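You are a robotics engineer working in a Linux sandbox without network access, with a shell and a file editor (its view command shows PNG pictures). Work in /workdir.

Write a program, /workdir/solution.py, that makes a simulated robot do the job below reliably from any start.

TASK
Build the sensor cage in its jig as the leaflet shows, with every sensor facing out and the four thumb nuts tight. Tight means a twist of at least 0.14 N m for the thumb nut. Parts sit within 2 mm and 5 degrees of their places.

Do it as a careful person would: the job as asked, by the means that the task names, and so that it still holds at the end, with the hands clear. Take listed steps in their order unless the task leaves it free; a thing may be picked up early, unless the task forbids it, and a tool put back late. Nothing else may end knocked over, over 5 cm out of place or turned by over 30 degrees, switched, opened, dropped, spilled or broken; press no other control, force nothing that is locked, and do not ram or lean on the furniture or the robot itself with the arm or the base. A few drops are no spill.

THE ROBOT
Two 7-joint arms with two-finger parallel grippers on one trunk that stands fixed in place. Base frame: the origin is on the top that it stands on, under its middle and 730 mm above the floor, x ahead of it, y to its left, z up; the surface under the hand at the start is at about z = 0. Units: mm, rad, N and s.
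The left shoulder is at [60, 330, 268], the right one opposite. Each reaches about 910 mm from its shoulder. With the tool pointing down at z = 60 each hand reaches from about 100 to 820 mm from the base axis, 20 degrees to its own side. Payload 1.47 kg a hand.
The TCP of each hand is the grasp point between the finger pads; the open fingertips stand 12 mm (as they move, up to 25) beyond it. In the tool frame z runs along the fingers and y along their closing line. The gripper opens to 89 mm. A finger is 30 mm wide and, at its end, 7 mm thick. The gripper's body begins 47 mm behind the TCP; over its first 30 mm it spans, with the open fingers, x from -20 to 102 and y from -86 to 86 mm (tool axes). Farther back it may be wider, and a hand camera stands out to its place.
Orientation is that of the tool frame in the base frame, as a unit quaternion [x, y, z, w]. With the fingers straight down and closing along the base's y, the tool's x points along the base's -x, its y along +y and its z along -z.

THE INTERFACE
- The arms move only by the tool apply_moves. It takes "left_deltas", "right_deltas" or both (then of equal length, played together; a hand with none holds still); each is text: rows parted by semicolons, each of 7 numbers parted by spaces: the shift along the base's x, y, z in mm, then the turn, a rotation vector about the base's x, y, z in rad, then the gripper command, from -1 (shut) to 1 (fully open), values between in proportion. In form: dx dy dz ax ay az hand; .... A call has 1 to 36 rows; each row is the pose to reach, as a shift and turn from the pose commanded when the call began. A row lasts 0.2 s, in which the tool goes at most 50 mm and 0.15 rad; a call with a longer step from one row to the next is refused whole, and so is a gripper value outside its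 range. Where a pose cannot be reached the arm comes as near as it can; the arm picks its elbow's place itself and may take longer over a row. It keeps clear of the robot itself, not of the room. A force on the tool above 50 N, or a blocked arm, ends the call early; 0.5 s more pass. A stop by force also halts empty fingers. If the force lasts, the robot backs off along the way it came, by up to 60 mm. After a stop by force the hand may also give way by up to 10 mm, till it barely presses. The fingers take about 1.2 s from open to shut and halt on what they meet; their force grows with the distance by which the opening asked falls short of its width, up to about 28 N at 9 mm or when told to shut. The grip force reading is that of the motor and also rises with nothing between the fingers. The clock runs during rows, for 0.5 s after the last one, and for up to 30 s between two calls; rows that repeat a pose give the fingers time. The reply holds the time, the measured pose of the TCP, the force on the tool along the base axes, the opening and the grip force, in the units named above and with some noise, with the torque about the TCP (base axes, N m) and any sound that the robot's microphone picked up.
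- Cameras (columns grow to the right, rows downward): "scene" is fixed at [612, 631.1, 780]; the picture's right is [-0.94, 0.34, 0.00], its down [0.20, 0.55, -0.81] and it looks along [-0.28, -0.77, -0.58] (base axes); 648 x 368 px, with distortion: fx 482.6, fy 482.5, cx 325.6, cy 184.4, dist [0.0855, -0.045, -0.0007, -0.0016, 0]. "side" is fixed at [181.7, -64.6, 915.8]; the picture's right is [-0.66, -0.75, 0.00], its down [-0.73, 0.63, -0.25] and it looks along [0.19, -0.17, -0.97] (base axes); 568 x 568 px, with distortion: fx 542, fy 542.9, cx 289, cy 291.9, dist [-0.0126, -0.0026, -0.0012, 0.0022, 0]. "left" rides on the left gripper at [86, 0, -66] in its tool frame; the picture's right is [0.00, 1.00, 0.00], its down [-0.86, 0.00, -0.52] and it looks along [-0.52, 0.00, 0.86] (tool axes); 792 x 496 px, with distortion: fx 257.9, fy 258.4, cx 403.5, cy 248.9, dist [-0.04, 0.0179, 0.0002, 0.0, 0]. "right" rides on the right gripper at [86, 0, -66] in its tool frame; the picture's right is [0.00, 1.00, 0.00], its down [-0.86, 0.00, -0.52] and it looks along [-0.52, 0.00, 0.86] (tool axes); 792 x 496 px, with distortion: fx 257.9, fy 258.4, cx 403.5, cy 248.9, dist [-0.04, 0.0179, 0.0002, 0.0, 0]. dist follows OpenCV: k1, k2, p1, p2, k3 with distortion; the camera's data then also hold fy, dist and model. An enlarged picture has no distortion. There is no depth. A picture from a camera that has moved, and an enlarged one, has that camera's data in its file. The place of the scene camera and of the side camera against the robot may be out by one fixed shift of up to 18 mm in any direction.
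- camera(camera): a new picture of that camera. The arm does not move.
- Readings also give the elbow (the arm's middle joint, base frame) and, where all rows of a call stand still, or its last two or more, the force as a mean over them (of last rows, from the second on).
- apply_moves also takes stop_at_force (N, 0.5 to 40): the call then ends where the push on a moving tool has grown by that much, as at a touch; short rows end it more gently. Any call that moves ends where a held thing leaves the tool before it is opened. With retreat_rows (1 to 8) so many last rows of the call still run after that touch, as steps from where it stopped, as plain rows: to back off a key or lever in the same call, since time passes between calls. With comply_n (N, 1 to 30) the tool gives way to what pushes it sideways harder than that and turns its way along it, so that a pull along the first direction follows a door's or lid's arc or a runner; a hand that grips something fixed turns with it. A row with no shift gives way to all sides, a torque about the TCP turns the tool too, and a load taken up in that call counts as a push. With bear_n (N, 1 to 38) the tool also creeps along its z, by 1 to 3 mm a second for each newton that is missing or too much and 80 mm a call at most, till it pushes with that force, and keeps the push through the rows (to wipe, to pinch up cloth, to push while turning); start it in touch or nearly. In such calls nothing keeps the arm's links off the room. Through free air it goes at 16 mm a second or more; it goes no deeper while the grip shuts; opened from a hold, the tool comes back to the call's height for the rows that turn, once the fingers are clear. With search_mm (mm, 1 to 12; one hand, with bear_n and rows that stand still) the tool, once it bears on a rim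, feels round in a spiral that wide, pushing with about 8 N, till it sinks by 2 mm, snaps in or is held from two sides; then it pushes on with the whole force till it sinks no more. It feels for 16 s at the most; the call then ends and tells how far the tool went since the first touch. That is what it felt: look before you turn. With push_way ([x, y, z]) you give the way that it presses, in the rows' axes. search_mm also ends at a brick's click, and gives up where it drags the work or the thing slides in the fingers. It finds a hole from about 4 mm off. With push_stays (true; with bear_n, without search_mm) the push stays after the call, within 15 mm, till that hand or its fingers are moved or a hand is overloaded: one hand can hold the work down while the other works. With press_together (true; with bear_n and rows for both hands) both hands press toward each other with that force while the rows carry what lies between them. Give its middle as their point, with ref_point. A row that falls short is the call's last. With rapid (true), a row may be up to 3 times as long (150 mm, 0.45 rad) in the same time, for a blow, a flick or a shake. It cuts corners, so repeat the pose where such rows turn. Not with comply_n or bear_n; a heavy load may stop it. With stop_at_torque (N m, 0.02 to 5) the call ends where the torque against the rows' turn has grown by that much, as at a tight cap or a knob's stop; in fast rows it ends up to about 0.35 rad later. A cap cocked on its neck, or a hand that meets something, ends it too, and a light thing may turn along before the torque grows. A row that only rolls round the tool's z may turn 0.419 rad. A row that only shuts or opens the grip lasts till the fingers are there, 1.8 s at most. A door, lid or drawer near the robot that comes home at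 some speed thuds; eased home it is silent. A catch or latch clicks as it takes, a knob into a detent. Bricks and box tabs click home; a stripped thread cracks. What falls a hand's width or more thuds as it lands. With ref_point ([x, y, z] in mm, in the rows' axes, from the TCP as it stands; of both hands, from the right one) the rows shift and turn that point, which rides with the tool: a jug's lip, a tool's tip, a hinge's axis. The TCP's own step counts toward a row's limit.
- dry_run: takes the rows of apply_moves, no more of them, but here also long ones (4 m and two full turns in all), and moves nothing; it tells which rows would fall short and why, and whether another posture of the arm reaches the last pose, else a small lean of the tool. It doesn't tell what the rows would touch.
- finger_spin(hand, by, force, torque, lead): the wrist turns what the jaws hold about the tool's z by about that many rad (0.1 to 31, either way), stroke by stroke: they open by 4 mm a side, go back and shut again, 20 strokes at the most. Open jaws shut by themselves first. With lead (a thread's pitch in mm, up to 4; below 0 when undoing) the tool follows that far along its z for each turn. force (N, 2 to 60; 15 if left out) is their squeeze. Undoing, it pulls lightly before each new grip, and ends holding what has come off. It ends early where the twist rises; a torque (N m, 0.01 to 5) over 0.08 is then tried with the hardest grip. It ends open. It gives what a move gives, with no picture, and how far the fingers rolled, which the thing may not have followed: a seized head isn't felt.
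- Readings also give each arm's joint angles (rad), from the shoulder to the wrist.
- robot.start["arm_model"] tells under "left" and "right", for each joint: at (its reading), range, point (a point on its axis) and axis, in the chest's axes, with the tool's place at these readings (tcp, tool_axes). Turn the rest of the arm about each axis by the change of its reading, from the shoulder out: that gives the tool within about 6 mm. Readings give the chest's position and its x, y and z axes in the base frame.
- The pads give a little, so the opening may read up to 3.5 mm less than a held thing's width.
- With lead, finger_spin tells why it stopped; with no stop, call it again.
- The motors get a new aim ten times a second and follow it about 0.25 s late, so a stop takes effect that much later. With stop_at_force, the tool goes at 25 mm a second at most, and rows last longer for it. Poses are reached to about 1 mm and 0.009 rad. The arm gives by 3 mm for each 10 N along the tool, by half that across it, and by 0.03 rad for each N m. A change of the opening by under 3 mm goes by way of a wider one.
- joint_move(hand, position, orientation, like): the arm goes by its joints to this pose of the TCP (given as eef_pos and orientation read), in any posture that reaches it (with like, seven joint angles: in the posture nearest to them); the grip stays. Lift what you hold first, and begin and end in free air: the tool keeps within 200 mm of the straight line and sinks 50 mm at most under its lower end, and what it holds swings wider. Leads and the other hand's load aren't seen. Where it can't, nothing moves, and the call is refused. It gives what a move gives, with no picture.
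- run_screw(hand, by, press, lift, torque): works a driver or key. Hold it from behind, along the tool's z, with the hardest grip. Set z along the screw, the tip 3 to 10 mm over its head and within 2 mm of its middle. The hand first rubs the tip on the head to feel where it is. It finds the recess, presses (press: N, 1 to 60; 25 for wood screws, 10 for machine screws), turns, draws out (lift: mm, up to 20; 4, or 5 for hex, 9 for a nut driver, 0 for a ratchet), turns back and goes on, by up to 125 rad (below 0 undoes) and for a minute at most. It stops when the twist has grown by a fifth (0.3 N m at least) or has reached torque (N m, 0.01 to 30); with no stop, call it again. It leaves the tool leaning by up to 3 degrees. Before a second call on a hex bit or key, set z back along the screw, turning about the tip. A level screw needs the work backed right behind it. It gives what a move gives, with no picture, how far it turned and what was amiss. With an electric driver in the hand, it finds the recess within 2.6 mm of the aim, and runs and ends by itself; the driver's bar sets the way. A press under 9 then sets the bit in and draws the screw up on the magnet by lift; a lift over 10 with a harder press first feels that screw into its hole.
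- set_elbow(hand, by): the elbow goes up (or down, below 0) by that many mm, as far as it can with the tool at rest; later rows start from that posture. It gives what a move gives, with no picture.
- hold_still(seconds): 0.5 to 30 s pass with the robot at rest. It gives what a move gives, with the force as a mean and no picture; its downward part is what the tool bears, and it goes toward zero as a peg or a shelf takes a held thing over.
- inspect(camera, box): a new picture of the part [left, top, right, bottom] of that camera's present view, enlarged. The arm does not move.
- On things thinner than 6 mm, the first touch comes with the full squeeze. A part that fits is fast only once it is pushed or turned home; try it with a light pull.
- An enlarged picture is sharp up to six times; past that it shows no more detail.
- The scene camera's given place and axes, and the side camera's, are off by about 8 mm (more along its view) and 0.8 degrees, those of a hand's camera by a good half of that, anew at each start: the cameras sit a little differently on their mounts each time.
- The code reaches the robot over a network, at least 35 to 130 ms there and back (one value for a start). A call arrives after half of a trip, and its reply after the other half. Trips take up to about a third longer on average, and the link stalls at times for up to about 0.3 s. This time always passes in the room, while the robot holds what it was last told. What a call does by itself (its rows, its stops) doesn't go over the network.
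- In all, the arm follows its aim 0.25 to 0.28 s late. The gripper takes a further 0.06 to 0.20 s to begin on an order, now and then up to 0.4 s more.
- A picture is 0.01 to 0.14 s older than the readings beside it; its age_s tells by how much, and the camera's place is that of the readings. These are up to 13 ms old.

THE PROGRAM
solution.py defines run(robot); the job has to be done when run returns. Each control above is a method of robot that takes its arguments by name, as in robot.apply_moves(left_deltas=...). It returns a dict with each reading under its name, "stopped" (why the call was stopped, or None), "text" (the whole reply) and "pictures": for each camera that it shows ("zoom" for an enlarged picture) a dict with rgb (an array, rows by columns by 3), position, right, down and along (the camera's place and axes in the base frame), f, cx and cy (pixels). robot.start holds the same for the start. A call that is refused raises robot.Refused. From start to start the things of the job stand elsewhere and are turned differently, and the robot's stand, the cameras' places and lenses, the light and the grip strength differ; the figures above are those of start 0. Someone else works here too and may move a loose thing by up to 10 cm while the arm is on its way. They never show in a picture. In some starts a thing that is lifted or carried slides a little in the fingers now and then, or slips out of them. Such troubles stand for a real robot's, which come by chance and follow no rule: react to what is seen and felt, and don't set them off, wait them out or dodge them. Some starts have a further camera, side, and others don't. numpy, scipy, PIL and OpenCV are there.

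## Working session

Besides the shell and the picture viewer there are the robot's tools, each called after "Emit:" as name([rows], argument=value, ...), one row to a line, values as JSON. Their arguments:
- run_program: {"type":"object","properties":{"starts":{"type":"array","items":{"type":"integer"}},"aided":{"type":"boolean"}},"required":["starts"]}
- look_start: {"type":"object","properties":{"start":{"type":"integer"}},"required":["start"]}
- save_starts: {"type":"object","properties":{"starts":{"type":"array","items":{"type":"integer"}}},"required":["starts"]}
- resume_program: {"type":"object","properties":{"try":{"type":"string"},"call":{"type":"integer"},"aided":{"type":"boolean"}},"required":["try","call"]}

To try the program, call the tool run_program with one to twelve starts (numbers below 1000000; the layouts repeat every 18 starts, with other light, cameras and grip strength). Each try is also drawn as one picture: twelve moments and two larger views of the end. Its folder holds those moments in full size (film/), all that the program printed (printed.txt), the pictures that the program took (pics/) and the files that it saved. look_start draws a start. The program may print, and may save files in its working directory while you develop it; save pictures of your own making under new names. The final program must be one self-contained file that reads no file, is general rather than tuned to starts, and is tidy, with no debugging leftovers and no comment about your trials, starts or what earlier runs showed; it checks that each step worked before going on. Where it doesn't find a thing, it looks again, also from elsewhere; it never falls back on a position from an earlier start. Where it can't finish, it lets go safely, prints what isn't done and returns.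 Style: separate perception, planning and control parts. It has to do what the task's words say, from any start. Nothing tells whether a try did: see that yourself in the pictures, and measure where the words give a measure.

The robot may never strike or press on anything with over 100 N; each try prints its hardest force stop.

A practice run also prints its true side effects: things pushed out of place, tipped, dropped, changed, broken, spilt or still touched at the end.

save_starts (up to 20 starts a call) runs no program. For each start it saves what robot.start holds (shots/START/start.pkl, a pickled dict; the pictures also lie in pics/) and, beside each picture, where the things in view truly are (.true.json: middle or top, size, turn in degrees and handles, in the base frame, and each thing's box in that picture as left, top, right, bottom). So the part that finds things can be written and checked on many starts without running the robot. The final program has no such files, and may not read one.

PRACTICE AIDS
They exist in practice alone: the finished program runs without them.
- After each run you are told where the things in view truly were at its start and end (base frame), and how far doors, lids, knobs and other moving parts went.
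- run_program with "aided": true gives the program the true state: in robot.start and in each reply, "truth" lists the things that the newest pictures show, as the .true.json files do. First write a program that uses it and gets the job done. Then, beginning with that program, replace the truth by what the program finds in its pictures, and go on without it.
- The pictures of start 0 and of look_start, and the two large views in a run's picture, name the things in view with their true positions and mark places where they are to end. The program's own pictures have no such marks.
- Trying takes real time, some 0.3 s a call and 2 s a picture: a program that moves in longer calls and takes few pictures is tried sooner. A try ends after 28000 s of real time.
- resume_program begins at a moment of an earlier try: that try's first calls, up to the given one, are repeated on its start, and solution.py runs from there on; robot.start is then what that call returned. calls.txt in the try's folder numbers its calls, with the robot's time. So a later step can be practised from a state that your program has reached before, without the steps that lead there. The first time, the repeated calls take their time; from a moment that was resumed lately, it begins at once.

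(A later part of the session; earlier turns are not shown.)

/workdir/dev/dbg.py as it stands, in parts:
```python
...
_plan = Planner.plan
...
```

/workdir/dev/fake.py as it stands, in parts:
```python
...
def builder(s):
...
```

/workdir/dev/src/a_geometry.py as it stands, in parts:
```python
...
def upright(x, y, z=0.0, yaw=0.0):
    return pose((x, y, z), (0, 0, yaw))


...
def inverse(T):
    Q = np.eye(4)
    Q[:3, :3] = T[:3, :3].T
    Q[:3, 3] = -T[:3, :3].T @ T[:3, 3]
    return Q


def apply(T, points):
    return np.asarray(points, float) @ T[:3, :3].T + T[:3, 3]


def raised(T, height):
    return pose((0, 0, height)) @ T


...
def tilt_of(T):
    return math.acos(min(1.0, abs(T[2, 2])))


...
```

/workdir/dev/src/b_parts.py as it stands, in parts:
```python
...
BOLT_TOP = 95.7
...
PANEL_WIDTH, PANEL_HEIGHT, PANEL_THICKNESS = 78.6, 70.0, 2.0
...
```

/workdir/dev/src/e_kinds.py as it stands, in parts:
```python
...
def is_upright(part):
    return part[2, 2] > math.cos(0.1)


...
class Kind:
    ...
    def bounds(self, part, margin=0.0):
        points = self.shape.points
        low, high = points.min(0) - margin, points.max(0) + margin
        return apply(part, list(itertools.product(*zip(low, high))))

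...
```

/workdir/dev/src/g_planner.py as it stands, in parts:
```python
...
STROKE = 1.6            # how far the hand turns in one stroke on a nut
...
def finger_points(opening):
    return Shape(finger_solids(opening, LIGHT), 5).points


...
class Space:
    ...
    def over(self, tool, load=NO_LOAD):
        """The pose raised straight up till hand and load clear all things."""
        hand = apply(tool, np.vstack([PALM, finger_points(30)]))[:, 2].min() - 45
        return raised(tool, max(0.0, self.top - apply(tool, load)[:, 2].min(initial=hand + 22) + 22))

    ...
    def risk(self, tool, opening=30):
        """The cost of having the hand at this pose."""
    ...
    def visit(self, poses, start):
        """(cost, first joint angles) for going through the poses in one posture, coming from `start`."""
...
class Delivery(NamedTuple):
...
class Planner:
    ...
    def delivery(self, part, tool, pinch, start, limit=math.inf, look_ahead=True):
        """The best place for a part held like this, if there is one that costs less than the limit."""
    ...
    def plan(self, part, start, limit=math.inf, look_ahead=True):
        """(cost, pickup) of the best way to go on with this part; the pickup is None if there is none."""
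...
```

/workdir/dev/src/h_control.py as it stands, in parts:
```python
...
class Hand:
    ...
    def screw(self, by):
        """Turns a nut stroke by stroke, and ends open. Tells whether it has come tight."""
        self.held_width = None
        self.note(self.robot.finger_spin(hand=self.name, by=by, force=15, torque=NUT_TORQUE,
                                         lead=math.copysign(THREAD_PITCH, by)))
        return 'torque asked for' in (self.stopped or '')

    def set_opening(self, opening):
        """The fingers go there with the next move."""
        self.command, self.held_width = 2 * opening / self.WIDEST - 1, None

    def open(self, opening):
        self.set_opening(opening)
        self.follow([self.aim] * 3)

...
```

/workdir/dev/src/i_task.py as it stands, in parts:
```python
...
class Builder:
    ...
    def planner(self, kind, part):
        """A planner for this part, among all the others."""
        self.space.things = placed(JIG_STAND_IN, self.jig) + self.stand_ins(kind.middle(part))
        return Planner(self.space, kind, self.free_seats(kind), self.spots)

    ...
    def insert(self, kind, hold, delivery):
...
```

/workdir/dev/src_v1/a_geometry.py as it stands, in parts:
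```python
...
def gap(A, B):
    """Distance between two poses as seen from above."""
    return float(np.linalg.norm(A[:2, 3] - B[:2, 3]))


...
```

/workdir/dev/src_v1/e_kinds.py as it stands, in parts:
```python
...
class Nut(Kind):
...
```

```bash
cd /workdir/dev; cat src/g_planner.py src/h_control.py
```

```text
# ======================================================================================
# Planning: ways of the hand
# ======================================================================================

PALM = Shape(palm_solids(), 12).points
NO_LOAD = np.zeros((0, 3))
WRIST_RADIUS = 80.0
STROKE = 1.6            # how far the hand turns in one stroke on a nut


@functools.lru_cache(None)
def finger_points(opening):
    return Shape(finger_solids(opening, LIGHT), 5).points


def drawn_back(tool, distance):
    return tool @ pose((0, 0, -distance))


def crowding(clearance, berth):
    """The cost of coming nearer to something than `berth`; infinite at a touch."""
    return np.where(clearance < 0.5, math.inf, 3 * np.clip(1 - clearance / berth, 0, 1) ** 2)


class Space:
    """Keeps the arm off known things, and its bulk from the room beyond the work."""

    def __init__(self, kinematics):
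        self.arm = kinematics
        self.own_body = [cone(*kinematics.shoulder[:2], 0, 330, 62, 62, sides=16), cone(0, 0, 0, 500, 45, 45, sides=12)]
        self.middle = kinematics.shoulder * (1, 1, 0) + (280, 100, 0)
        self.things, self.failed = [], []

    @property
    def hub(self):
        """A place where the wrist has room to turn all round."""
        return self.arm.outward(self.middle, 300)

    @property
    def top(self):
        return max([BOLT_TOP] + [solid.edges[..., 2].max() for solid in self.things])

    def over(self, tool, load=NO_LOAD):
        """The pose raised straight up till hand and load clear all things."""
        hand = apply(tool, np.vstack([PALM, finger_points(30)]))[:, 2].min() - 45
        return raised(tool, max(0.0, self.top - apply(tool, load)[:, 2].min(initial=hand + 22) + 22))

    def beyond(self, points):
        """How far the points lie past the middle of the work, ahead and to the arm's own side."""
        return np.linalg.norm(np.clip((points - self.middle) * (1, -1, 0), 0, None), axis=-1)

    def near(self, points, margin):
        centre = points.mean(0)
        reach = np.linalg.norm(points - centre, axis=1).max() + margin
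        return [solid for solid in self.things if np.linalg.norm(solid.centre - centre) < reach + solid.radius]

    def risk(self, tool, opening=30):
        """The cost of having the hand at this pose."""
        palm, fingers = apply(tool, PALM), apply(tool, finger_points(opening))
        cost = (max(0, self.beyond(palm).max() - 230) / 50) ** 2 + crowding(palm[:, 2].min() - 8, 25)
        cost += crowding(min(solid.distance(palm).min() for solid in self.own_body), 40) + crowding(fingers[:, 2].min() + 4, 1)
        cost += crowding(min([solid.distance(palm).min() - 3 for solid in self.near(palm, 18)], default=99), 15)
        cost += crowding(min([solid.distance(fingers).min() for solid in self.near(fingers, 6)], default=99), 6)
        return cost + sum(8 for other in self.failed if np.abs((inverse(other) @ tool - np.eye(4)) * (1, 1, 1, 0.01)).max() < 0.15)

    def strains(self, tool):
        """The postures for this pose of the tool, and how awkward each is."""
        angles, elbows, wrists = self.arm.postures(tool)
        room = self.arm.room(angles)
        good = (room.min(1) > 0.02) & (angles[:, 4] > -2)
        angles, elbows, wrists, room = angles[good], elbows[good], wrists[good], room[good]
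        inside = elbows[:, 1] - self.arm.shoulder[1]
        cost = (((inside - np.clip(inside, min(10, self.middle[1] - self.arm.shoulder[1] - 100), 110)) / 45) ** 2
                + 0.7 * angles[:, 2] ** 2 + 0.7 * angles[:, 4] ** 2 + 40 * np.clip(-0.95 - angles[:, 1], 0, None) ** 2
                + 40 * np.sum(np.clip(0.25 - room, 0, None) ** 2, 1) + 3 * np.clip(0.5 - room[:, 6], 0, None)
                + (np.clip(self.beyond(wrists) + WRIST_RADIUS - 260, 0, None) / 30) ** 2
                + crowding(wrists[:, 2] - WRIST_RADIUS - 10, 40))
        if len(wrists) and wrists[:, 2].min() < self.top + WRIST_RADIUS + 20:
            for solid in self.things:
                cost += crowding(solid.distance(wrists) - WRIST_RADIUS, 20)
        return angles[cost < 40], cost[cost < 40]

    def visit(self, poses, start):
        """(cost, first joint angles) for going through the poses in one posture, coming from `start`."""
        angles, cost = self.strains(poses[0])
        for tool in poses[1:]:
            later, strain = self.strains(tool)
            if not len(later) or not len(angles):
                return math.inf, None
            jump = np.abs(angles[:, None, :6] - later[:, :6]).max(2)
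            jump = np.maximum(jump, np.abs(angles[:, None, 6] - later[:, 6]) / 2.5)
            cost = np.maximum(cost, (strain + jump ** 2 + np.where(jump > 1.1, math.inf, 0)).min(1))
        cost = cost + 0.15 * np.abs(angles[:, 6] - start[6]) + 0.5 * np.abs(angles[:, 4] - start[4])
        return (cost.min(), angles[cost.argmin()]) if cost.min(initial=math.inf) < math.inf else (math.inf, None)

    def is_clear(self, postures, load):
        """Whether the way by the joints keeps as clear of everything as its ends do."""
        body, measures = np.vstack([PALM, finger_points(30)[::5], load]), []
        for start, end in zip(postures, postures[1:]):
            for angles in np.linspace(start, end, 12):
                tool, joints = self.arm.forward(angles)
                points = apply(tool, body)
                measures.append((280 - max(self.beyond(points).max(), self.beyond(joints[5]) + WRIST_RADIUS),
                                 min(solid.distance(points).min() for solid in self.own_body) - 25,
                                 points[:, 2].min() - self.top - 20))
        return bool((np.min(measures, 0) > np.minimum(np.minimum(measures[0], measures[-1]), 0) - 5).all())

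    def routes(self, start, goal, load):
        """Lists of postures to go through on the way, the shortest first. Detours lead towards the hub."""
        hub = self.visit([tool_at(self.hub + 230 * Z, self.arm.bearing(self.hub))], np.zeros(7))[1]
        for shares in ((0, 0), (0.4, 0), (0, 0.4), (0.4, 0.4), (1, 0), (0, 1), (1, 1)):
            route = [np.r_[(end + share * (hub - end))[:6], end[6]] for end, share in zip((start, goal), shares) if share]
            if len(route) == sum(shares) == 2 or self.is_clear([start, *route, goal], load):
                yield route

    def looks(self, tool, start, best_turn):
        """Two (pose, joint angles) with the camera swung to either side of where it is at this pose."""
        chosen = []
        for sign in (-1, 1):
            options = []
            for turn in (0.35, 0.7, 1.1, 1.5, 2.0):
                look = self.over(tool @ upright(0, 0, 0, sign * turn))
                cost, angles = self.visit([look], start)
                options.append((cost + self.risk(look) + 2 * (turn - best_turn) ** 2, look, angles))
            chosen.append(min(options, key=first))
        return [(look, angles) for cost, look, angles in chosen if cost < math.inf]


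# ======================================================================================
# Planning: where to take hold of a part, and where to take it
# ======================================================================================

class Pickup(NamedTuple):
    cost: float
    tool: np.ndarray = None
    pinch: Pinch = None
    angles: np.ndarray = None


class Delivery(NamedTuple):
    cost: float
    part: np.ndarray = None     # the pose in which the part is to end
    seat: int = None            # the number of its seat, or None if it is only set aside
    short: float = 0.0          # how far above that pose the fingers have to let go
    angles: np.ndarray = None


LEANS = (0.0, 0.3, -0.3, 0.55, -0.55, 0.8, -0.8, -1.05)     # above zero: towards the camera
BACK_OFF = 50.0
REGRASP_COST = 7.0


def grasps(kind, part):
    """Ways to take hold of the part from above, as they would be with nothing else around."""
    floor = apply(part, kind.shape.points)[:, 2].min()
    highest = max(apply(part, pinch.point)[2] for pinch in kind.pinches)
    for pinch in kind.pinches:
        point, closing = apply(part, pinch.point), part[:3, :3] @ pinch.closing
        down = unit(closing * closing[2] - Z)
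        if down[2] > -0.35 or point[2] < highest - 30:
            continue
        depth = min(pinch.depth, (point[2] - floor - pinch.floor - abs(closing[2]) * (pinch.opening / 2 + 4)) / -down[2])
        for across, lean in itertools.product((closing, -closing), LEANS if depth > 0 else ()):
            frame = np.vstack([np.c_[np.cross(across, down), across, down, point], (0, 0, 0, 1)])
            sin, cos = abs(math.sin(lean)), math.cos(lean)
            from_corner = min(PAD_WIDTH / 2, depth / (sin + cos)) if lean else PAD_WIDTH / 2
            on_pad = np.array((np.sign(lean) * (PAD_WIDTH / 2 - from_corner), 0,
                               finger_reach(pinch.width) - (depth - from_corner * sin) / cos))
            cost = pinch.cost + 4 * abs(lean) + 6 * abs(closing[2]) + (highest - point[2]) / 6
            yield Pickup(cost, frame @ pose(rotvec=(0, -lean, 0)) @ pose(-on_pad), pinch)


class Planner:
    """Brings a part to a seat, or first sets it aside in a pose from which that is easier."""

    def __init__(self, space, kind, seats, spots):
        self.space, self.kind = space, kind
        self.seats = [Delivery(0, seating, number) for number, seat in seats.items() for seating in kind.seatings(seat)]
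        self.rests = [Delivery(REGRASP_COST + cost, rest) for cost, spot in spots for rest in kind.rests(spot)]
        self.onward_costs = {}

    def pickups(self, part, start):
        """The pickups that work, roughly the best first."""
        space, own = self.space, placed(self.kind.stand_in, part)
        for grasp in sorted(grasps(self.kind, part), key=first):
            body = apply(grasp.tool, np.vstack([PALM, finger_points(grasp.pinch.opening)]))
            cost = space.risk(grasp.tool, grasp.pinch.opening) + crowding(min(solid.distance(body).min() for solid in own), 1)
            if cost < math.inf:
                effort, angles = space.visit([space.over(drawn_back(grasp.tool, BACK_OFF)), grasp.tool], start)
                if angles is not None:
                    yield grasp.cost, grasp._replace(cost=grasp.cost + cost + effort, angles=angles)

    def easiest(self, part, start):
        best = Pickup(math.inf)
        for least, pickup in self.pickups(part, start):
            if least > best.cost:
                break
            best = min(best, pickup, key=first)
        return best

    def delivery(self, part, tool, pinch, start, limit=math.inf, look_ahead=True):
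        """The best place for a part held like this, if there is one that costs less than the limit."""
        space, best, hold = self.space, Delivery(limit), inverse(tool) @ part
        load = self.kind.bounds(hold)
        for target in self.seats + self.rests:
            goal, settled = target.part @ inverse(hold), is_upright(target.part)
            cost = target.cost + gap(goal, tool) / 200 + 3 * math.acos(np.clip(-goal[2, 2], -1, 1))
            if cost > best.cost or goal[2, 2] > -0.4 or not (settled or look_ahead):
                continue
            short, poses = 0.0, [goal]
            if target.seat is not None and isinstance(self.kind, Nut):
                poses.append(goal @ upright(0, 0, 0, STROKE))
                cost += math.inf if tilt_of(goal) > 0.08 else 0
            elif target.seat is not None and pinch.width == PANEL_WIDTH:
                short = BOLT_TOP + 5 - apply(goal, finger_points(pinch.opening))[:, 2].min()
                poses = [raised(goal, short)]
                cost += math.inf if short > self.kind.entry - 20 else 0
            for tool_pose in poses:
                cost += space.risk(tool_pose, pinch.opening) / len(poses) if cost < best.cost else 0
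            if cost < best.cost:
                effort, angles = space.visit([space.over(goal, load), *poses], start)
                cost += effort
                cost += self.onward(target.part, angles) if cost < best.cost and not settled else 0
                if cost < best.cost:
                    best = target._replace(cost=cost, short=short, angles=angles)
        return best

    def onward(self, part, start):
        """What it will cost to go on from a pose that is not upright."""
        key = part.tobytes()
        if key not in self.onward_costs:
            self.onward_costs[key] = self.plan(part, start, 30, False)[0]
        return self.onward_costs[key]

    def plan(self, part, start, limit=math.inf, look_ahead=True):
        """(cost, pickup) of the best way to go on with this part; the pickup is None if there is none."""
        best = (limit, None)
        for least, pickup in self.pickups(part, start):
            if least > best[0] - 1:
                break
            delivery = self.delivery(part, pickup.tool, pickup.pinch, pickup.angles, best[0] - pickup.cost, look_ahead)
            if delivery.part is not None:
                best = pickup.cost + delivery.cost, pickup
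        return best


# ======================================================================================
# Control
# ======================================================================================

NUT_TORQUE = 0.22       # N m, well above the 0.14 asked for


class Dropped(Trouble):
    """The part has left the fingers."""


def between(start, end, share):
    T = pose(rotvec=rotvec_of(end @ inverse(start)) * share) @ start
    T[:3, 3] = start[:3, 3] + (end[:3, 3] - start[:3, 3]) * share
    return T


class Hand:
    """One arm with its gripper. `aim` is the pose commanded, `pose` the one measured."""

    MOST_ROWS = 36
    WIDEST = 89.0

    def __init__(self, robot, name):
        self.robot, self.name = robot, name
        self.command, self.held_width, self.trail = 1.0, None, []
        self.note(robot.start)

    def note(self, reply, aim=None):
        """Takes over the readings of a reply."""
        def reading(key):
            return np.array(reply[f'{self.name}_{key}'], float)

        self.pose = pose(reading('eef_pos'), Rotation.from_quat(reading('orientation')).as_rotvec())
        self.aim = self.pose if aim is None or reply['stopped'] else aim
        self.angles, self.opening = reading('joint angles'), float(reading('width'))
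        self.force = reading('mean force' if f'{self.name}_mean force' in reply else 'contact_force')
        self.squeeze, self.stopped = float(reading('grasp_force')), reply['stopped']
        self.trail.append(self.pose[:3, 3])
        if self.held_width is not None and (self.opening < 0.45 * self.held_width or self.squeeze < 6
                                            or 'left the tool' in (self.stopped or '')):
            self.held_width = None
            raise Dropped('it slipped out of the fingers')

    def rows(self, poses):
        rows = [[*(T[:3, 3] - self.aim[:3, 3]), *rotvec_of(T @ inverse(self.aim)), self.command] for T in poses]
        return {f'{self.name}_deltas': '; '.join(' '.join(f'{value:.4f}' for value in row) for row in rows)}

    def follow(self, poses, **options):
        """Goes through the poses, one a row. Tells whether nothing stopped it."""
        for start in range(0, len(poses), self.MOST_ROWS):
            part = poses[start:start + self.MOST_ROWS]
            self.note(self.robot.apply_moves(**self.rows(part), **options), part[-1])
            if self.stopped:
                return False
        return True

    def move(self, target, step=30.0, **options):
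        """Goes straight there, `step` mm a row."""
        count = math.ceil(max(np.linalg.norm(target[:3, 3] - self.aim[:3, 3]) / step,
                              np.linalg.norm(rotvec_of(target @ inverse(self.aim))) / 0.13, 1))
        return self.follow([between(self.aim, target, (k + 1) / count) for k in range(count)] + [target], **options)

    def reach(self, target):
        """Goes straight there through what should be free air, gently enough to feel if it is not."""
        if not self.move(target, 20, stop_at_force=8) or np.linalg.norm(self.pose[:3, 3] - target[:3, 3]) > 4:
            raise Trouble('the hand did not get through')

    def swing(self, target, angles):
        """Goes by the joints."""
        reply = self.robot.joint_move(hand=self.name, position=[float(v) for v in target[:3, 3]],
                                      orientation=[float(v) for v in Rotation.from_matrix(target[:3, :3]).as_quat()],
                                      like=[float(v) for v in angles])
        self.note(reply, target)
        if self.stopped:
            raise Trouble(f'the arm was {self.stopped}')

    def screw(self, by):
        """Turns a nut stroke by stroke, and ends open. Tells whether it has come tight."""
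        self.held_width = None
        self.note(self.robot.finger_spin(hand=self.name, by=by, force=15, torque=NUT_TORQUE,
                                         lead=math.copysign(THREAD_PITCH, by)))
        return 'torque asked for' in (self.stopped or '')

    def set_opening(self, opening):
        """The fingers go there with the next move."""
        self.command, self.held_width = 2 * opening / self.WIDEST - 1, None

    def open(self, opening):
        self.set_opening(opening)
        self.follow([self.aim] * 3)

    def grip(self, width):
        """Shuts on a thing of that width."""
        self.open(0)
        if abs(self.opening - width) > min(3.0, 0.6 * width) or self.squeeze < 8:
            raise Trouble('the fingers did not shut on it')
        self.held_width = self.opening
```

```bash
cd /workdir/dev; cat src/i_task.py; cat dbg.py; cat fake.py; cat lib.py; cat build.sh; cat lg; cat m.py
```

```text
# ======================================================================================
# The job
# ======================================================================================

class Builder:
    ATTEMPTS = 10       # for each part

    def __init__(self, robot):
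        self.robot = robot
        self.hand, self.idle_hand = Hand(robot, 'right'), Hand(robot, 'left')
        self.arm = Kinematics(robot.start, 'right')
        self.eye, self.space = Eye(robot, self.hand), Space(self.arm)
        self.kinds = [Post(), Panel(), Lid(), Nut()]
        self.jig, self.spots = None, []
        self.loose = {kind: [] for kind in self.kinds}
        self.fitted = {kind: {} for kind in self.kinds}
        self.load = NO_LOAD

    # ---------------------------------------------------------------- what is where

    def free_seats(self, kind):
        return {number: seat for number, seat in enumerate(kind.seats(self.jig)) if number not in self.fitted[kind]}

    def stand_ins(self, but):
        """Rough solids for the known parts, but for the one whose middle is there."""
        return [solid for kind in self.kinds
                for part in (*self.loose[kind][:len(self.free_seats(kind))], *self.fitted[kind].values())
                if np.linalg.norm(kind.middle(part) - but) > 14 for solid in placed(kind.stand_in, part)]

    def scenery(self, kind, part):
        middle = kind.middle(part)
        return [solid for solid in self.stand_ins(middle) if np.linalg.norm(solid.centre - middle) < 130]

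    def planner(self, kind, part):
        """A planner for this part, among all the others."""
        self.space.things = placed(JIG_STAND_IN, self.jig) + self.stand_ins(kind.middle(part))
        return Planner(self.space, kind, self.free_seats(kind), self.spots)

    # ---------------------------------------------------------------- getting about

    def rise(self):
        clear = self.space.over(self.hand.aim, self.load)
        if clear[2, 3] > self.hand.aim[2, 3] + 4:
            self.hand.move(clear)

    def travel(self, target, angles):
        self.rise()
        for route in self.space.routes(self.hand.angles, angles, self.load) if angles is not None else ():
            with contextlib.suppress(self.robot.Refused):
                for waypoint in route:
                    self.hand.swing(self.arm.forward(waypoint)[0], waypoint)
                return self.hand.swing(target, angles)
        raise Trouble('the arm found no way there')

    def release(self, opening):
        self.hand.open(opening)
        self.load = NO_LOAD
        self.hand.move(drawn_back(self.hand.aim, BACK_OFF))

    def get_ready(self):
        """Parks the left hand in front of its own shoulder, and brings the right one over the work."""
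        left, right, other_arm = self.idle_hand, self.hand, Kinematics(self.robot.start, 'left')
        left.move(pose(other_arm.shoulder * (1, 1, 0) + (290, 0, 330))
                  @ upright(0, 0, 0, -other_arm.bearing(left.pose[:3, 3])) @ pose(rotvec=rotvec_of(left.pose)), 45)
        right.open(4)
        angles = np.r_[self.space.visit([tool_at(self.space.hub + 320 * Z, 0)], right.angles)[1][:6], right.angles[6]]
        right.swing(self.arm.forward(angles)[0], angles)

    # ---------------------------------------------------------------- looking round

    def ring(self, centre, height, bearings):
        """Takes the hand over a place, with the camera at each bearing from straight out."""
        for bearing in sorted(bearings, key=lambda bearing: bearing * np.sign(self.hand.angles[6])):
            target = tool_at((*centre[:2], height), self.arm.bearing(centre) + bearing)
            self.travel(target, self.space.visit([target], self.hand.angles)[1])
            yield bearing

    def look_round(self, bearings=np.arange(-2.5, 2.6, 1.0)):
        return [self.eye.wide() for _ in self.ring(self.space.hub, 310, bearings)]

    def take_stock(self, views):
        top = TopView(views, self.jig[:2, 3] - (380, 340), self.jig[:2, 3] + (250, 380), 2.0)
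        self.spots = free_spots(top, self.jig, self.arm.shoulder)
        for kind in self.kinds:
            self.loose[kind] = [guess for guess in kind.guesses(top) if gap(guess, self.jig) > 70]

    def find_jig(self):
        eye, space = self.eye, self.space
        views = self.look_round((-2.1, 0, 2.1))
        seen = sight_jig(views, space.hub, 280)
        space.middle = seen[0][1][:3, 3]
        views = self.look_round()
        wide, sightings = zip(*sight_jig(views, space.middle, 110))
        self.jig, eye.mount, support = calibrate(wide, sightings[0], eye.mount, (4, 3, 2, 1.5), sightings)
        outline = apply(self.jig, list(itertools.product((-56, 56), (-56, 56), (SOCKET_FLOOR, BOLT_TOP))))
        close = []
        for height, bearings in ((260, (-1, 1)), (175, (-2, 0, 2))):
            close += [eye.close(outline) for _ in self.ring(self.arm.outward(self.jig[:3, 3], 240), height, bearings)]
        self.jig, eye.mount, support = calibrate(close, self.jig, eye.mount, (2, 1, 0.6, 0.4))
        for view in views:
            view.mount = eye.mount
        self.take_stock(views)

    def examine(self, kind, guess):
        """Looks closely from two sides. Gives the part's pose and the views, or None if it is not there."""
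        pickup = self.planner(kind, guess).easiest(guess, self.hand.angles)
        if pickup.tool is None:
            return None
        views = []
        for look in self.space.looks(drawn_back(pickup.tool, BACK_OFF), pickup.angles, kind.look_turn):
            self.travel(*look)
            views.append(self.eye.close(kind.bounds(guess, kind.slack + 4)))
        scenery = self.scenery(kind, guess)
        part = scan(views, kind.shape, kind.variants(guess), kind.slack, 1.2, scenery)
        part, support = fit(views, kind.shape, part, kind.spread, (2.5, 1.5, 1, 0.6), scenery)
        if isinstance(kind, Panel) and sensor_evidence(views, part) < 0:
            part = part @ upright(0, 0, 0, math.pi)
        return (part, views) if support > 0.45 else None

    def find(self, kind):
        for _ in range(2):
            while self.loose[kind]:
                found = self.examine(kind, self.loose[kind].pop(0))
                if found:
                    return found
            self.take_stock(self.look_round())
        raise Trouble(f'no {kind.name} found')

    # ---------------------------------------------------------------- picking

    def pick(self, kind, part, views, pickup):
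        """Takes up the part; gives its pose in the tool's frame."""
        hand, pinch, scenery = self.hand, pickup.pinch, self.scenery(kind, part)
        hold = inverse(pickup.tool) @ straightened(part, pinch.point)
        self.travel(self.space.over(drawn_back(pickup.tool, BACK_OFF)), pickup.angles)
        hand.set_opening(pinch.opening)
        hand.reach(drawn_back(pickup.tool, BACK_OFF))
        view = self.eye.close(kind.bounds(part, 6))
        if fit([view], kind.shape, part, np.array(kind.spread) / 3, (2.5, 1.2, 0.6), scenery)[1] < 0.3:
            raise Trouble(f'the {kind.name} is no longer there')
        part = fit(views + [view], kind.shape, part, np.array(kind.spread) / 2, (2, 1, 0.6), scenery)[0]
        part = straightened(part, pinch.point)
        grasp = part @ inverse(hold)
        hand.move(drawn_back(grasp, BACK_OFF - 10))
        hand.move(grasp, 4, stop_at_force=6)
        if np.linalg.norm(hand.pose[:3, 3] - grasp[:3, 3]) > 4:
            raise Trouble('the fingers met something')
        hand.grip(pinch.width)
        hold = squeezed(inverse(hand.pose) @ part, pinch)
        self.load = kind.bounds(hold)
        hand.move(raised(hand.aim, 20), 4)
        self.rise()
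        return self.in_hand(kind, hold)

    def in_hand(self, kind, hold):
        """The part's pose in the tool's frame, corrected if it has moved in the fingers."""
        view = self.eye.close(kind.bounds(self.hand.pose @ hold, 10))
        part, support = fit([view], kind.shape, view.tool @ hold, (2, 0.5, 3, 0.01, 0.05, 0.01), (4, 2, 1, 0.6), frame=view.tool)
        seen = inverse(view.tool) @ part
        return seen if np.linalg.norm(seen[:3, 3] - hold[:3, 3]) > 1.2 else hold

    # ---------------------------------------------------------------- placing

    def set_down(self, goal):
        self.hand.reach(raised(goal, 12))
        self.hand.move(raised(goal, -4), 1.5, stop_at_force=4)

    def insert(self, kind, hold, delivery):
        hand = self.hand
        hand.reach(raised(delivery.part @ inverse(hold), kind.entry + 10))
        hold = self.in_hand(kind, hold)
        goal = delivery.part @ inverse(hold)
        across = goal[:3, 1]
        for a, b in [(0, 0), (0, 0.6), (0, -0.6), (1, 0), (-1, 0), (0, 1.2), (0, -1.2), (2, 0), (-2, 0)]:
            aim = pose(a * np.cross(across, Z) + b * across) @ goal
            hand.move(raised(aim, kind.entry + 4), 3)
            hand.move(raised(aim, kind.entry - 6), 0.7, stop_at_force=5)
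            if isinstance(kind, Nut):
                return
            if hand.pose[2, 3] - goal[2, 3] < kind.entry - 4:
                break
        else:
            raise Trouble(f'the {kind.name} does not go in')
        if kind.entry > 20:
            hand.move(raised(aim, delivery.short or 8), 4, stop_at_force=12)
        if not delivery.short:
            hand.move(raised(aim, -4), 1, stop_at_force=10)

    def tighten(self):
        self.hand.set_opening(Nut.pinches[0].opening)
        if not any(self.hand.screw(31) for _ in range(SPINS)):
            raise Trouble('the thumb nut does not come tight')

    def deliver(self, kind, planner, hold, pinch):
        delivery = planner.delivery(self.hand.pose @ hold, self.hand.pose, pinch, self.hand.angles)
        if delivery.part is None:
            raise Trouble('nowhere to put it')
        goal = delivery.part @ inverse(hold)
        self.travel(self.space.over(goal, self.load), delivery.angles)
        if delivery.seat is None:
            self.set_down(goal)
        else:
            self.insert(kind, hold, delivery)
            if isinstance(kind, Nut):
                self.tighten()
        self.release(pinch.opening)
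        return delivery

    def advance(self, kind):
        part, views = self.find(kind)
        planner = self.planner(kind, part)
        pickup = planner.plan(straightened(part, kind.middle(np.eye(4))), self.hand.angles)[1]
        if pickup is None:
            raise Trouble(f'no way to carry the {kind.name}')
        hold = self.pick(kind, part, views, pickup)
        delivery = self.deliver(kind, planner, hold, pickup.pinch)
        if delivery.seat is None:
            self.loose[kind].insert(0, delivery.part)
        else:
            self.examine(kind, delivery.part)
            self.fitted[kind][delivery.seat] = delivery.part

    def build(self):
        self.get_ready()
        self.find_jig()
        for kind in self.kinds:
            troubles = 0
            while self.free_seats(kind) and troubles < 3:
                try:
                    self.advance(kind)
                except Trouble as trouble:
                    print(kind.name, trouble)
                    troubles += 1
                    self.hand.open(30)
                    self.load = NO_LOAD
                    self.take_stock(self.look_round())


SPINS = 6


def run(robot):
    Builder(robot).build()


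# ---------------------------------------------------------------- dev only
import time as _time, pickle as _pickle, sys as _sys, traceback as _tb
np.set_printoptions(precision=2, suppress=True, linewidth=220)
_LOG = []
_N = [0]; _LIMIT = 5000
def _log(*a):
    _LOG.append(' '.join(str(x) for x in a))
    with open('log.txt', 'a') as f: f.write(_LOG[-1] + '\n')
def _p(T):
    return f'{T[:3,3]} yaw {math.degrees(yaw_of(T)):.1f} up {np.degrees(T[:2,2]*np.sign(T[2,2]))}'
def _who():
    return '>'.join(f.name for f in _tb.extract_stack()[:-2] if f.name in _NAMES)
_NAMES = {n for n in dir(Builder) if not n.startswith('__')} - {'build'}
class _Spy:
    def __init__(s, robot): s._r = robot; s.start = robot.start; s.Refused = robot.Refused
    def __getattr__(s, name):
        def call(**kw):
            opts = {k: v for k, v in kw.items() if not k.endswith('deltas') and k not in ('hand', 'camera', 'orientation', 'like', 'position')}
            try: r = getattr(s._r, name)(**kw)
            except s._r.Refused as e:
                _log('--', name, 'REFUSED', _who(), e, np.array(kw.get('position', 0)), np.array(kw.get('like', 0))); raise
            _N[0] += 1
            if _N[0] > _LIMIT: raise RuntimeError('limit')
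            if name == 'dry_run': _log(_N[0], name, r['text'][:200]); return r
            if name in ('camera', 'inspect'):
                for p in r['pictures'].values(): p['n'] = _N[0]
                _log(_N[0], name, _who()); return r
            f = r.get('right_mean force', r['right_contact_force'])
            head = r['text'].split('time:')[0].strip().replace('\n', ' ')[:400]
            if name == 'finger_spin': head = ' | '.join(l for l in r['text'].split('\n') if not l.startswith(('left', 'right_', 'chest', 'time')))[:500]
            extra = [l for l in r['text'].split('\n') if 'sound' in l.lower() or 'heard' in l.lower()]
            _log(_N[0], f"{r['time']:.0f}s", name[:5], _who(), opts or '', np.array(r['right_eef_pos']), 'F', np.array(f), 'T', np.array(r['right_ft_torque']),
                 'w', r['right_width'], r['right_grasp_force'], 'el', int(r['right_elbow'][1]), np.array(r['right_joint angles']) if name == 'joint_move' else '', r['stopped'] or '', head, *extra)
            return r
        return call
_View = View.__init__
def _vi(s, picture, *a): _View(s, picture, *a); s.n = picture.get('n', 0)
View.__init__ = _vi
def _overlay(view, shape, T, scenery):
    im = view.rgb[:, :, ::-1].astype(np.float32); im = (255 * (im / 255) ** 0.7).astype(np.uint8).copy()
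    m = EdgeMatch(view, shape, T, view.camera, 0.6, scenery)
    if len(m.points):
        for a, w, k in zip(view.project(apply(T, m.points)), m.weights, np.abs(m.misfit(T, view.camera))):
            cv2.circle(im, tuple(np.round(a).astype(int)), 2, (0, 255, 0) if w > .1 and k < .3 else (0, 0, 255), -1)
    return im
_fit = fit; _K = [0]
def fit(views, shape, guess, spread, reaches, scenery=(), frame=None):
    T, sup = _fit(views, shape, guess, spread, reaches, scenery, frame)
    D = inverse(guess) @ T; _K[0] += 1
    if frame is not None:
        A, B = inverse(frame) @ guess, inverse(frame) @ T; D = B @ inverse(A); D[:3, 3] = B[:3, 3] - A[:3, 3]
    name = {id(POST): 'post', id(PANEL): 'panel', id(LID): 'lid', id(NUT): 'nut', id(JIG): 'jig'}.get(id(shape), 'other')
    _log('   FIT', _K[0], name, _who(), [v.n for v in views], _p(T), 'moved', D[:3, 3], np.degrees(rotvec_of(D)), f'sup {sup:.2f}')
    cv2.imwrite(f'fit{_K[0]:03d}.jpg', np.hstack([_overlay(v, shape, T, scenery)[:496] for v in views[-3:]]), [cv2.IMWRITE_JPEG_QUALITY, 80])
    return T, sup
_cal = calibrate
def calibrate(views, *a):
    J, M, sup = _cal(views, *a)
    _log('   CAL', len(views), _p(J), 'mount', M[:3, 3], np.degrees(rotvec_of(M)), f'sup {sup:.2f}')
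    _pickle.dump((J, M), open('cal.pkl', 'wb'))
    return J, M, sup
_se = sensor_evidence
def sensor_evidence(views, panel):
    e = _se(views, panel); _log('   SENSOR', round(float(e), 3)); return e
_plan = Planner.plan
def plan(s, part, start, limit=math.inf, look_ahead=True):
    t = _time.time(); c, p = _plan(s, part, start, limit, look_ahead)
    if look_ahead: _log('   PLAN', round(float(c), 2), *([round(float(p.cost), 2), _p(p.tool), 'w', p.pinch.width, p.pinch.point, p.angles] if p else []), f'{_time.time()-t:.0f}s')
    return c, p
Planner.plan = plan
_del = Planner.delivery
def delivery(s, part, tool, pinch, start, *a):
    d = _del(s, part, tool, pinch, start, *a)
    if not a and d.part is not None: _log('   DELIVER', round(float(d.cost), 2), 'seat', d.seat, d.part[:3, 3], 'z', d.part[:3, 2], 'tool', _p(d.part @ inverse(part) @ tool), d.angles, d.short or '')
    return d
Planner.delivery = delivery
_Trouble = Trouble.__init__
def _ti(s, *a): _Trouble(s, *a); _log('   TROUBLE', _who(), *a)
Trouble.__init__ = _ti
_run = run
def run(robot):
    t = _time.time()
    try: _run(_Spy(robot))
    except Exception:
        _log(_tb.format_exc()); print(_tb.format_exc()[-400:])
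    print('real', round(_time.time() - t), 's; cpu', round(_time.process_time()), 'troubles', sum('TROUBLE' in l for l in _LOG))
# offline check of planning over all layouts, from the true places
from lib import *
class R:
    Refused=RuntimeError
def builder(s):
    R.start=pickle.load(open(f'/workdir/shots/{s}/start.pkl','rb'))
    b=Builder(R); b.jig=upright(*JIGS[s]); b.space.middle=b.jig[:3,3]
    T=truth(s)
    for k in b.kinds:
        h={'corner post':38,'sensor panel':35,'slip ring panel':17,'thumb nut':6}[k.name]
        b.loose[k]=[upright(t['centre'][0],t['centre'][1],t['centre'][2]-h,math.radians(t['yaw'])) for t in T if t['name']==k.name]
    b.spots=[(0,b.jig@upright(140,0))]
    b.hand.angles=np.array([0,-.5,0,2.6,0,1,0])
    return b
if __name__=='__main__':
  for s in map(int,sys.argv[1:]):
    b=builder(s); t0=time.time(); out=[]
    for k in b.kinds:
        out.append('|')
        while b.loose[k]:
            part=b.loose[k].pop(0); P=b.planner(k,part)
            c,p=P.plan(part,b.hand.angles)
            if p is None: out.append(f'FAIL{part[:2,3]}'); continue
            d=P.delivery(part,p.tool,p.pinch,p.angles)
            e=P.easiest(part,b.hand.angles)
            n=len(b.space.looks(drawn_back(e.tool,BACK_OFF),e.angles,k.look_turn))
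            a0,a1=p.angles,d.angles; load=k.bounds(inverse(p.tool)@part)
            up=b.space.visit([b.space.over(p.tool,load)],a0)[1]
            h=len(next(b.space.routes(up if up is not None else a0,a1,load)))
            if d.seat is None: b.loose[k].insert(0,d.part)
            else: b.fitted[k][d.seat]=d.part
            out.append(f"{c:.1f}{'F'*int(a0[4]>2)}{'f'*int(a1[4]>2)}{'L'*round(tilt_of(p.tool)/.27)}{'h'*h}{'!'*(2-n)}{'S'*(d.seat is None)}{'j'*int(min(a0[1],a1[1])<-1.15)}")
            b.hand.angles=a1
    print(s,*out,f'{time.time()-t0:.0f}s',flush=True)
import glob, json, sys, time, pickle
_src=''.join(open(f).read() for f in sorted(glob.glob('/workdir/dev/src/[a-z]_*.py')))
exec(compile(_src,'src','exec'))
sys.path.insert(0,'/workdir/dev')
from truth import truth
from vis import loadpic, sheet
np.set_printoptions(precision=2,suppress=True,linewidth=170)
JIGS={s:(336,-150) for s in range(18)}
JIGS.update({0:(336,-250),8:(336,-350),10:(336,-350),11:(286,-300),12:(286,-300),13:(236,-350),17:(336,-250)})
def overlay(view,shape,T,reach=1,scenery=(),scale=1,gain=1):
    im=cv2.resize(np.clip(view.rgb[:,:,::-1]*float(gain),0,255).astype(np.uint8),None,fx=scale,fy=scale,interpolation=cv2.INTER_CUBIC)
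    m=EdgeMatch(view,shape,T,view.camera,reach,scenery)
    uv=view.project(apply(T,m.points)); e=np.abs(m.misfit(T,view.camera))
    for a,w,k in zip(uv,m.weights,e):
        cv2.circle(im,tuple(np.round((a+.5)*scale-.5).astype(int)),1,(0,255,0) if w>.1 and k<.3 else (0,0,255),-1)
    return im
def runviews(run):
    """log number -> picture path"""
    R=f'/workdir/runs/{run}/'
    ns=[int(l.split()[0]) for l in open(R+'log.txt') if len(l.split())>1 and l.split()[1] in('inspect','camera')]
    fs=sorted((f for f in glob.glob(R+'pics/*.png') if not f.split('/')[-1].startswith('000')),key=lambda f:int(f.split('/')[-1].split('_')[0]))
    if len(ns)!=len(fs): print('mismatch',len(ns),len(fs))
    return dict(zip(ns[::-1],fs[::-1]))
#!/bin/bash
# usage: build.sh [extra files]
cd /workdir/dev; cat src/[a-z]_*.py "$@" > /workdir/solution.py; python -m py_compile /workdir/solution.py
#!/bin/bash
# usage: lg run_dir from to [extra exclude]
awk -v a=$2 -v b=$3 '/^[0-9]/{n=$1} n>=a&&n<=b' /workdir/runs/$1/log.txt | grep -v " inspect \| camera ${4:+\|$4}" | sed -E 's/ +/ /g; s/\[ /[/g; s/ \]/]/g; s/; the commanded pose.*//; s/\(right hand\): the force on the tool changed by as much as was asked/F/; s/\{.stop_at_force.: ([0-9.]+)\}/sf\1/; s/>go_to>travel//' | cut -c1-${W:-200}
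#!/usr/bin/env python3
# usage: m.py cols scale files...
import sys,cv2,numpy as np,os
cols=int(sys.argv[1]); sc=float(sys.argv[2]); T=[]
for f in sys.argv[3:]:
    im=cv2.imread(f)
    if sc!=1: im=cv2.resize(im,None,fx=sc,fy=sc,interpolation=cv2.INTER_AREA)
    cv2.putText(im,os.path.basename(f)[:-4],(5,16),0,0.5,(0,255,255),1)
    T.append(im)
h=max(t.shape[0] for t in T); w=max(t.shape[1] for t in T)
T=[np.pad(t,((0,h-t.shape[0]),(0,w-t.shape[1]),(0,0))) for t in T]
while len(T)%cols: T.append(np.zeros_like(T[0]))
cv2.imwrite('/workdir/dev/v.png',np.vstack([np.hstack(T[i:i+cols]) for i in range(0,len(T),cols)]))
```

```bash
cd /workdir/dev; cat > fake13.py <<'E'
from fake import *
s=int(sys.argv[1]); b=builder(s)
for k in b.kinds:
    n=0
    while b.loose[k] and n<8:
        n+=1; t0=time.time()
        part=b.loose[k].pop(0); P=b.planner(k,part)
        c,p=P.plan(part,b.hand.angles)
        if p is None: print('FAIL',part[:3,3]); continue
        d=P.delivery(part,p.tool,p.pinch,p.angles)
        print(k.name,part[:3,3],f'{c:.1f} pick {p.cost:.1f}',p.angles,'->',d.seat,d.part[:3,3],d.part[:3,2],d.angles,f'{time.time()-t0:.0f}s',flush=True)
        if d.seat is None: b.loose[k].insert(0,d.part)
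        else: b.fitted[k][d.seat]=d.part
        b.hand.angles=d.angles
E
timeout 300 python fake13.py 13 & timeout 300 python fake.py 14 15 16 17; wait
```

```text
corner post [ 220. -169.    8.] 3.2 pick 1.4 [ 0.93 -0.51 -0.24  2.65 -0.    1.26  0.4 ] -> 0 [ 280.  -306.    10.5] [0. 0. 1.] [ 0.16 -0.58 -0.07  2.64 -0.01  1.38  0.11] 1s
corner post [ 235. -214.    8.] 3.4 pick 1.3 [ 0.67 -0.55 -0.15  2.68 -0.01  1.3   0.23] -> 3 [ 280.  -394.    10.5] [0. 0. 1.] [-0.33 -0.56  0.1   2.62 -0.02  1.37 -0.25] 1s
corner post [ 269. -152.    8.] 4.9 pick 1.4 [ 1.   -0.33 -0.36  2.5  -0.01  1.23  0.35] -> 1 [ 192.  -306.    10.5] [0. 0. 1.] [ 0.21 -0.99 -0.08  2.85 -0.01  1.58  0.18] 1s
corner post [ 284. -198.    8.] 4.7 pick 1.3 [ 0.7  -0.35 -0.21  2.53 -0.02  1.25  0.2 ] -> 2 [ 192.  -394.    10.5] [0. 0. 1.] [-0.44 -0.95  0.12  2.83 -0.02  1.54 -0.38] 1s
sensor panel [ 332. -472.    6.] 2.2 pick 0.3 [-0.45 -0.49 -0.03  2.69 -0.02  0.94 -1.93] -> 3 [ 280.  -350.    15.5] [0. 0. 1.] [-0.06 -0.93 -0.02  2.85 -0.02  1.22 -1.64] 0s
sensor panel [ 368. -476.    6.] 3.7 pick 1.5 [-0.65 -0.45  0.39  2.66 -0.17  0.85 -1.64] -> 2 [ 236.  -394.    15.5] [0. 0. 1.] [-0.07 -0.77 -0.16  2.73 -0.16  1.48 -0.13] 0s
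sensor panel [ 404. -480.    6.] 7.1 pick 4.6 [-0.41 -0.13 -0.17  2.35  0.28  1.07  0.94] -> 0 [ 236.  -306.    15.5] [0. 0. 1.] [-0.31 -0.85  0.35  2.74  0.22  1.53 -0.16] 1s
sensor panel [ 440. -484.    6.] 10.7 pick 4.6 [-0.31 -0.12  0.24  2.41 -0.64  0.98 -1.13] -> 1 [ 192.  -350.    15.5] [0. 0. 1.] [-0.39 -1.1  -0.41  2.9   0.11  1.6   1.03] 1s
slip ring panel [   6. -526.    0.] 4.6 pick 2.1 [-1.92 -0.67 -0.13  2.77  0.1   1.28  0.6 ] -> 0 [ 236.  -350.    86.5] [0. 0. 1.] [-0.25 -0.77  0.06  2.82  0.09  1.39  0.14] 2s
thumb nut [ 366. -350.    0.] 2.6 pick 0.4 [-0.25 -0.54  0.17  2.64  0.1   1.03  0.2 ] -> 3 [ 280.  -394.    88.5] [0. 0. 1.] [-0.16 -0.89 -0.11  2.84 -0.09  1.19  0.2 ] 13s
thumb nut [  31. -238.    0.] 17.9 pick 5.3 [ 2.18 -0.74 -0.1   2.75 -0.1   1.68 -0.04] -> None [ 376. -350.    0.] [0. 0. 1.] [-0.07 -0.42  0.34  2.58 -0.44  1.13 -1.11] 1s
thumb nut [ 376. -350.    0.] 2.8 pick 0.6 [ 0.46 -0.55 -0.49  2.61 -0.29  1.05 -1.  ] -> 0 [ 280.  -306.    88.5] [0. 0. 1.] [ 0.49 -0.98 -0.34  2.85 -0.29  1.25 -1.18] 8s
thumb nut [ 427. -224.    0.] 8.6 pick 0.5 [ 0.88 -0.3  -0.57  2.41 -0.19  0.99 -1.32] -> None [ 376. -350.    0.] [0. 0. 1.] [ 0.29 -0.52 -0.33  2.61 -0.19  1.03 -1.08] 10s
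thumb nut [ 376. -350.    0.] 7.9 pick 0.4 [ 0.29 -0.52 -0.33  2.61 -0.19  1.03 -1.08] -> None [ 376. -350.    0.] [0. 0. 1.] [ 0.29 -0.52 -0.33  2.61 -0.19  1.03 -1.08] 7s
14 | 1.2 1.1 1.6 1.7 | 2.0 2.5 3.9 5.6 | 4.0L | 5.4 2.7 2.1 3.4 51s
thumb nut [ 376. -350.    0.] 7.9 pick 0.4 [ 0.29 -0.52 -0.33  2.61 -0.19  1.03 -1.08] -> None [ 376. -350.    0.] [0. 0. 1.] [ 0.29 -0.52 -0.33  2.61 -0.19  1.03 -1.08] 8s
thumb nut [ 376. -350.    0.] 7.9 pick 0.4 [ 0.29 -0.52 -0.33  2.61 -0.19  1.03 -1.08] -> None [ 376. -350.    0.] [0. 0. 1.] [ 0.29 -0.52 -0.33  2.61 -0.19  1.03 -1.08] 7s
thumb nut [ 376. -350.    0.] 7.9 pick 0.4 [ 0.29 -0.52 -0.33  2.61 -0.19  1.03 -1.08] -> None [ 376. -350.    0.] [0. 0. 1.] [ 0.29 -0.52 -0.33  2.61 -0.19  1.03 -1.08] 7s
15 | 1.2 1.2 1.7 1.8 | 1.4 1.9 3.1 4.8 | 4.9L | 2.4 3.0 2.7 4.1 45s
16 | 1.6 1.5 2.1 2.2 | 1.2 1.6 2.5 3.8 | 8.0LL | 2.3 2.4 3.7 8.0j 47s
17 | 1.2 1.3 1.7 2.4 | 1.8 2.4 4.2 5.8 | 6.1L | 2.0 2.8 3.4 3.6 32s
```

```bash
cd /workdir/dev; python - <<'E'
p='src/g_planner.py'; s=open(p).read()
a=s.index("    def delivery(self"); b=s.index("    def plan(self")
s=s[:a]+'''    def delivery(self, part, tool, pinch, start, limit=math.inf, stops=2):
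        """The best place for a part held like this, if there is one that costs less than the limit."""
        space, best, hold = self.space, Delivery(limit), inverse(tool) @ part
        load = self.kind.bounds(hold)
        for target in self.seats + [rest for rest in self.rests if stops_from(rest.part) < stops]:
            goal = target.part @ inverse(hold)
            cost = target.cost + gap(goal, tool) / 200 + 3 * math.acos(np.clip(-goal[2, 2], -1, 1))
            if cost > best.cost or goal[2, 2] > -0.4:
                continue
            short, poses = 0.0, [goal]
            if target.seat is not None and isinstance(self.kind, Nut):
                poses.append(goal @ upright(0, 0, 0, STROKE))
                cost += math.inf if tilt_of(goal) > 0.08 else 0
            elif target.seat is not None and pinch.width == PANEL_WIDTH:
                short = BOLT_TOP + 5 - apply(goal, finger_points(pinch.opening))[:, 2].min()
                poses = [raised(goal, short)]
                cost += math.inf if short > self.kind.entry - 20 else 0
            for tool_pose in poses:
                cost += space.risk(tool_pose, pinch.opening) / len(poses) if cost < best.cost else 0
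            if cost < best.cost:
                effort, angles = space.visit([space.over(goal, load), *poses], start)
                cost += effort
                cost += self.onward(target.part, angles) if cost < best.cost and target.seat is None else 0
                if cost < best.cost:
                    best = target._replace(cost=cost, short=short, angles=angles)
        return best

    def onward(self, rest, start):
        """What it will cost to go on from a pose in which the part is set aside."""
        key = (np.round(rest[:3, 3]) if is_upright(rest) else rest).tobytes()
        if key not in self.onward_costs:
            self.onward_costs[key] = self.plan(rest, start, 40, stops_from(rest))[0]
        return self.onward_costs[key]

'''+s[b:]
s=s.replace("def plan(self, part, start, limit=math.inf, look_ahead=True):","def plan(self, part, start, limit=math.inf, stops=2):").replace("best[0] - pickup.cost, look_ahead)","best[0] - pickup.cost, stops)")
s=s.replace('''class Planner:
''','''def stops_from(rest):
    """How often a part that was set aside like this may be set aside again."""
    return 0 if is_upright(rest) else 1


class Planner:
''')
open(p,'w').write(s)
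p='dbg.py'; s=open(p).read()
s=s.replace("def plan(s, part, start, limit=math.inf, look_ahead=True):","def plan(s, part, start, limit=math.inf, stops=2):").replace("_plan(s, part, start, limit, look_ahead)","_plan(s, part, start, limit, stops)").replace("if look_ahead: _log","if stops == 2: _log")
open(p,'w').write(s)
E
timeout 400 python fake13.py 13 | tail -7 & timeout 400 python fake.py 4 12 10 8; wait
```

```text
4 | 1.4 1.4 1.5 1.7 | 1.0 1.7 3.1 6.1 | 4.6L | 3.8 4.7 3.0 18.5LLS 2.2 29s
sensor panel [ 440. -484.    6.] 10.7 pick 4.6 [-0.31 -0.12  0.24  2.41 -0.64  0.98 -1.13] -> 1 [ 192.  -350.    15.5] [0. 0. 1.] [-0.39 -1.1  -0.41  2.9   0.11  1.6   1.03] 1s
slip ring panel [   6. -526.    0.] 4.6 pick 2.1 [-1.92 -0.67 -0.13  2.77  0.1   1.28  0.6 ] -> 0 [ 236.  -350.    86.5] [0. 0. 1.] [-0.25 -0.77  0.06  2.82  0.09  1.39  0.14] 2s
thumb nut [ 366. -350.    0.] 2.6 pick 0.4 [-0.25 -0.54  0.17  2.64  0.1   1.03  0.2 ] -> 3 [ 280.  -394.    88.5] [0. 0. 1.] [-0.16 -0.89 -0.11  2.84 -0.09  1.19  0.2 ] 9s
thumb nut [  31. -238.    0.] 20.9 pick 5.3 [ 2.18 -0.74 -0.1   2.75 -0.1   1.68 -0.04] -> None [ 376. -350.    0.] [0. 0. 1.] [-0.07 -0.42  0.34  2.58 -0.44  1.13 -1.11] 7s
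thumb nut [ 376. -350.    0.] 2.8 pick 0.6 [ 0.46 -0.55 -0.49  2.61 -0.29  1.05 -1.  ] -> 0 [ 280.  -306.    88.5] [0. 0. 1.] [ 0.49 -0.98 -0.34  2.85 -0.29  1.25 -1.18] 5s
thumb nut [ 427. -224.    0.] 10.2 pick 0.5 [ 0.88 -0.3  -0.57  2.41 -0.19  0.99 -1.32] -> 2 [ 192.  -394.    88.5] [0. 0. 1.] [ 0.66 -0.83 -0.61  2.71  2.67 -1.2  -1.56] 12s
thumb nut [ 362. -188.    0.] 12.4 pick 1.6 [-0.19 -0.51  0.59  2.55  0.32  1.05 -1.56] -> 1 [ 192.  -306.    88.5] [0. 0. 1.] [ 0.93 -0.73 -0.41  2.72  2.84 -1.12 -2.  ] 9s
12 | 1.3 1.5 3.6L 3.7L | 4.7 5.2Lh 6.1 9.4L | 6.9L | 2.4 3.4 4.2 15.9F 46s
10 | 1.1 1.2 2.4 2.2 | 1.7 2.5 5.0 7.2 | 5.4L | 2.4 3.0 12.2F 10.3 32s
8 | 1.2 1.4 2.6 2.2 | 3.0 2.5 3.7 4.7 | 4.6L | 2.1 10.4F 5.5 2.4 36s
```

```bash
cd /workdir/dev; cat > nospin.py <<'E'
def _tighten(self):
    self.hand.set_opening(Nut.pinches[0].opening)
    self.hand.screw(5)
Builder.tighten = _tighten
E
./build.sh dbg.py nospin.py
```

```text
(no output)
```

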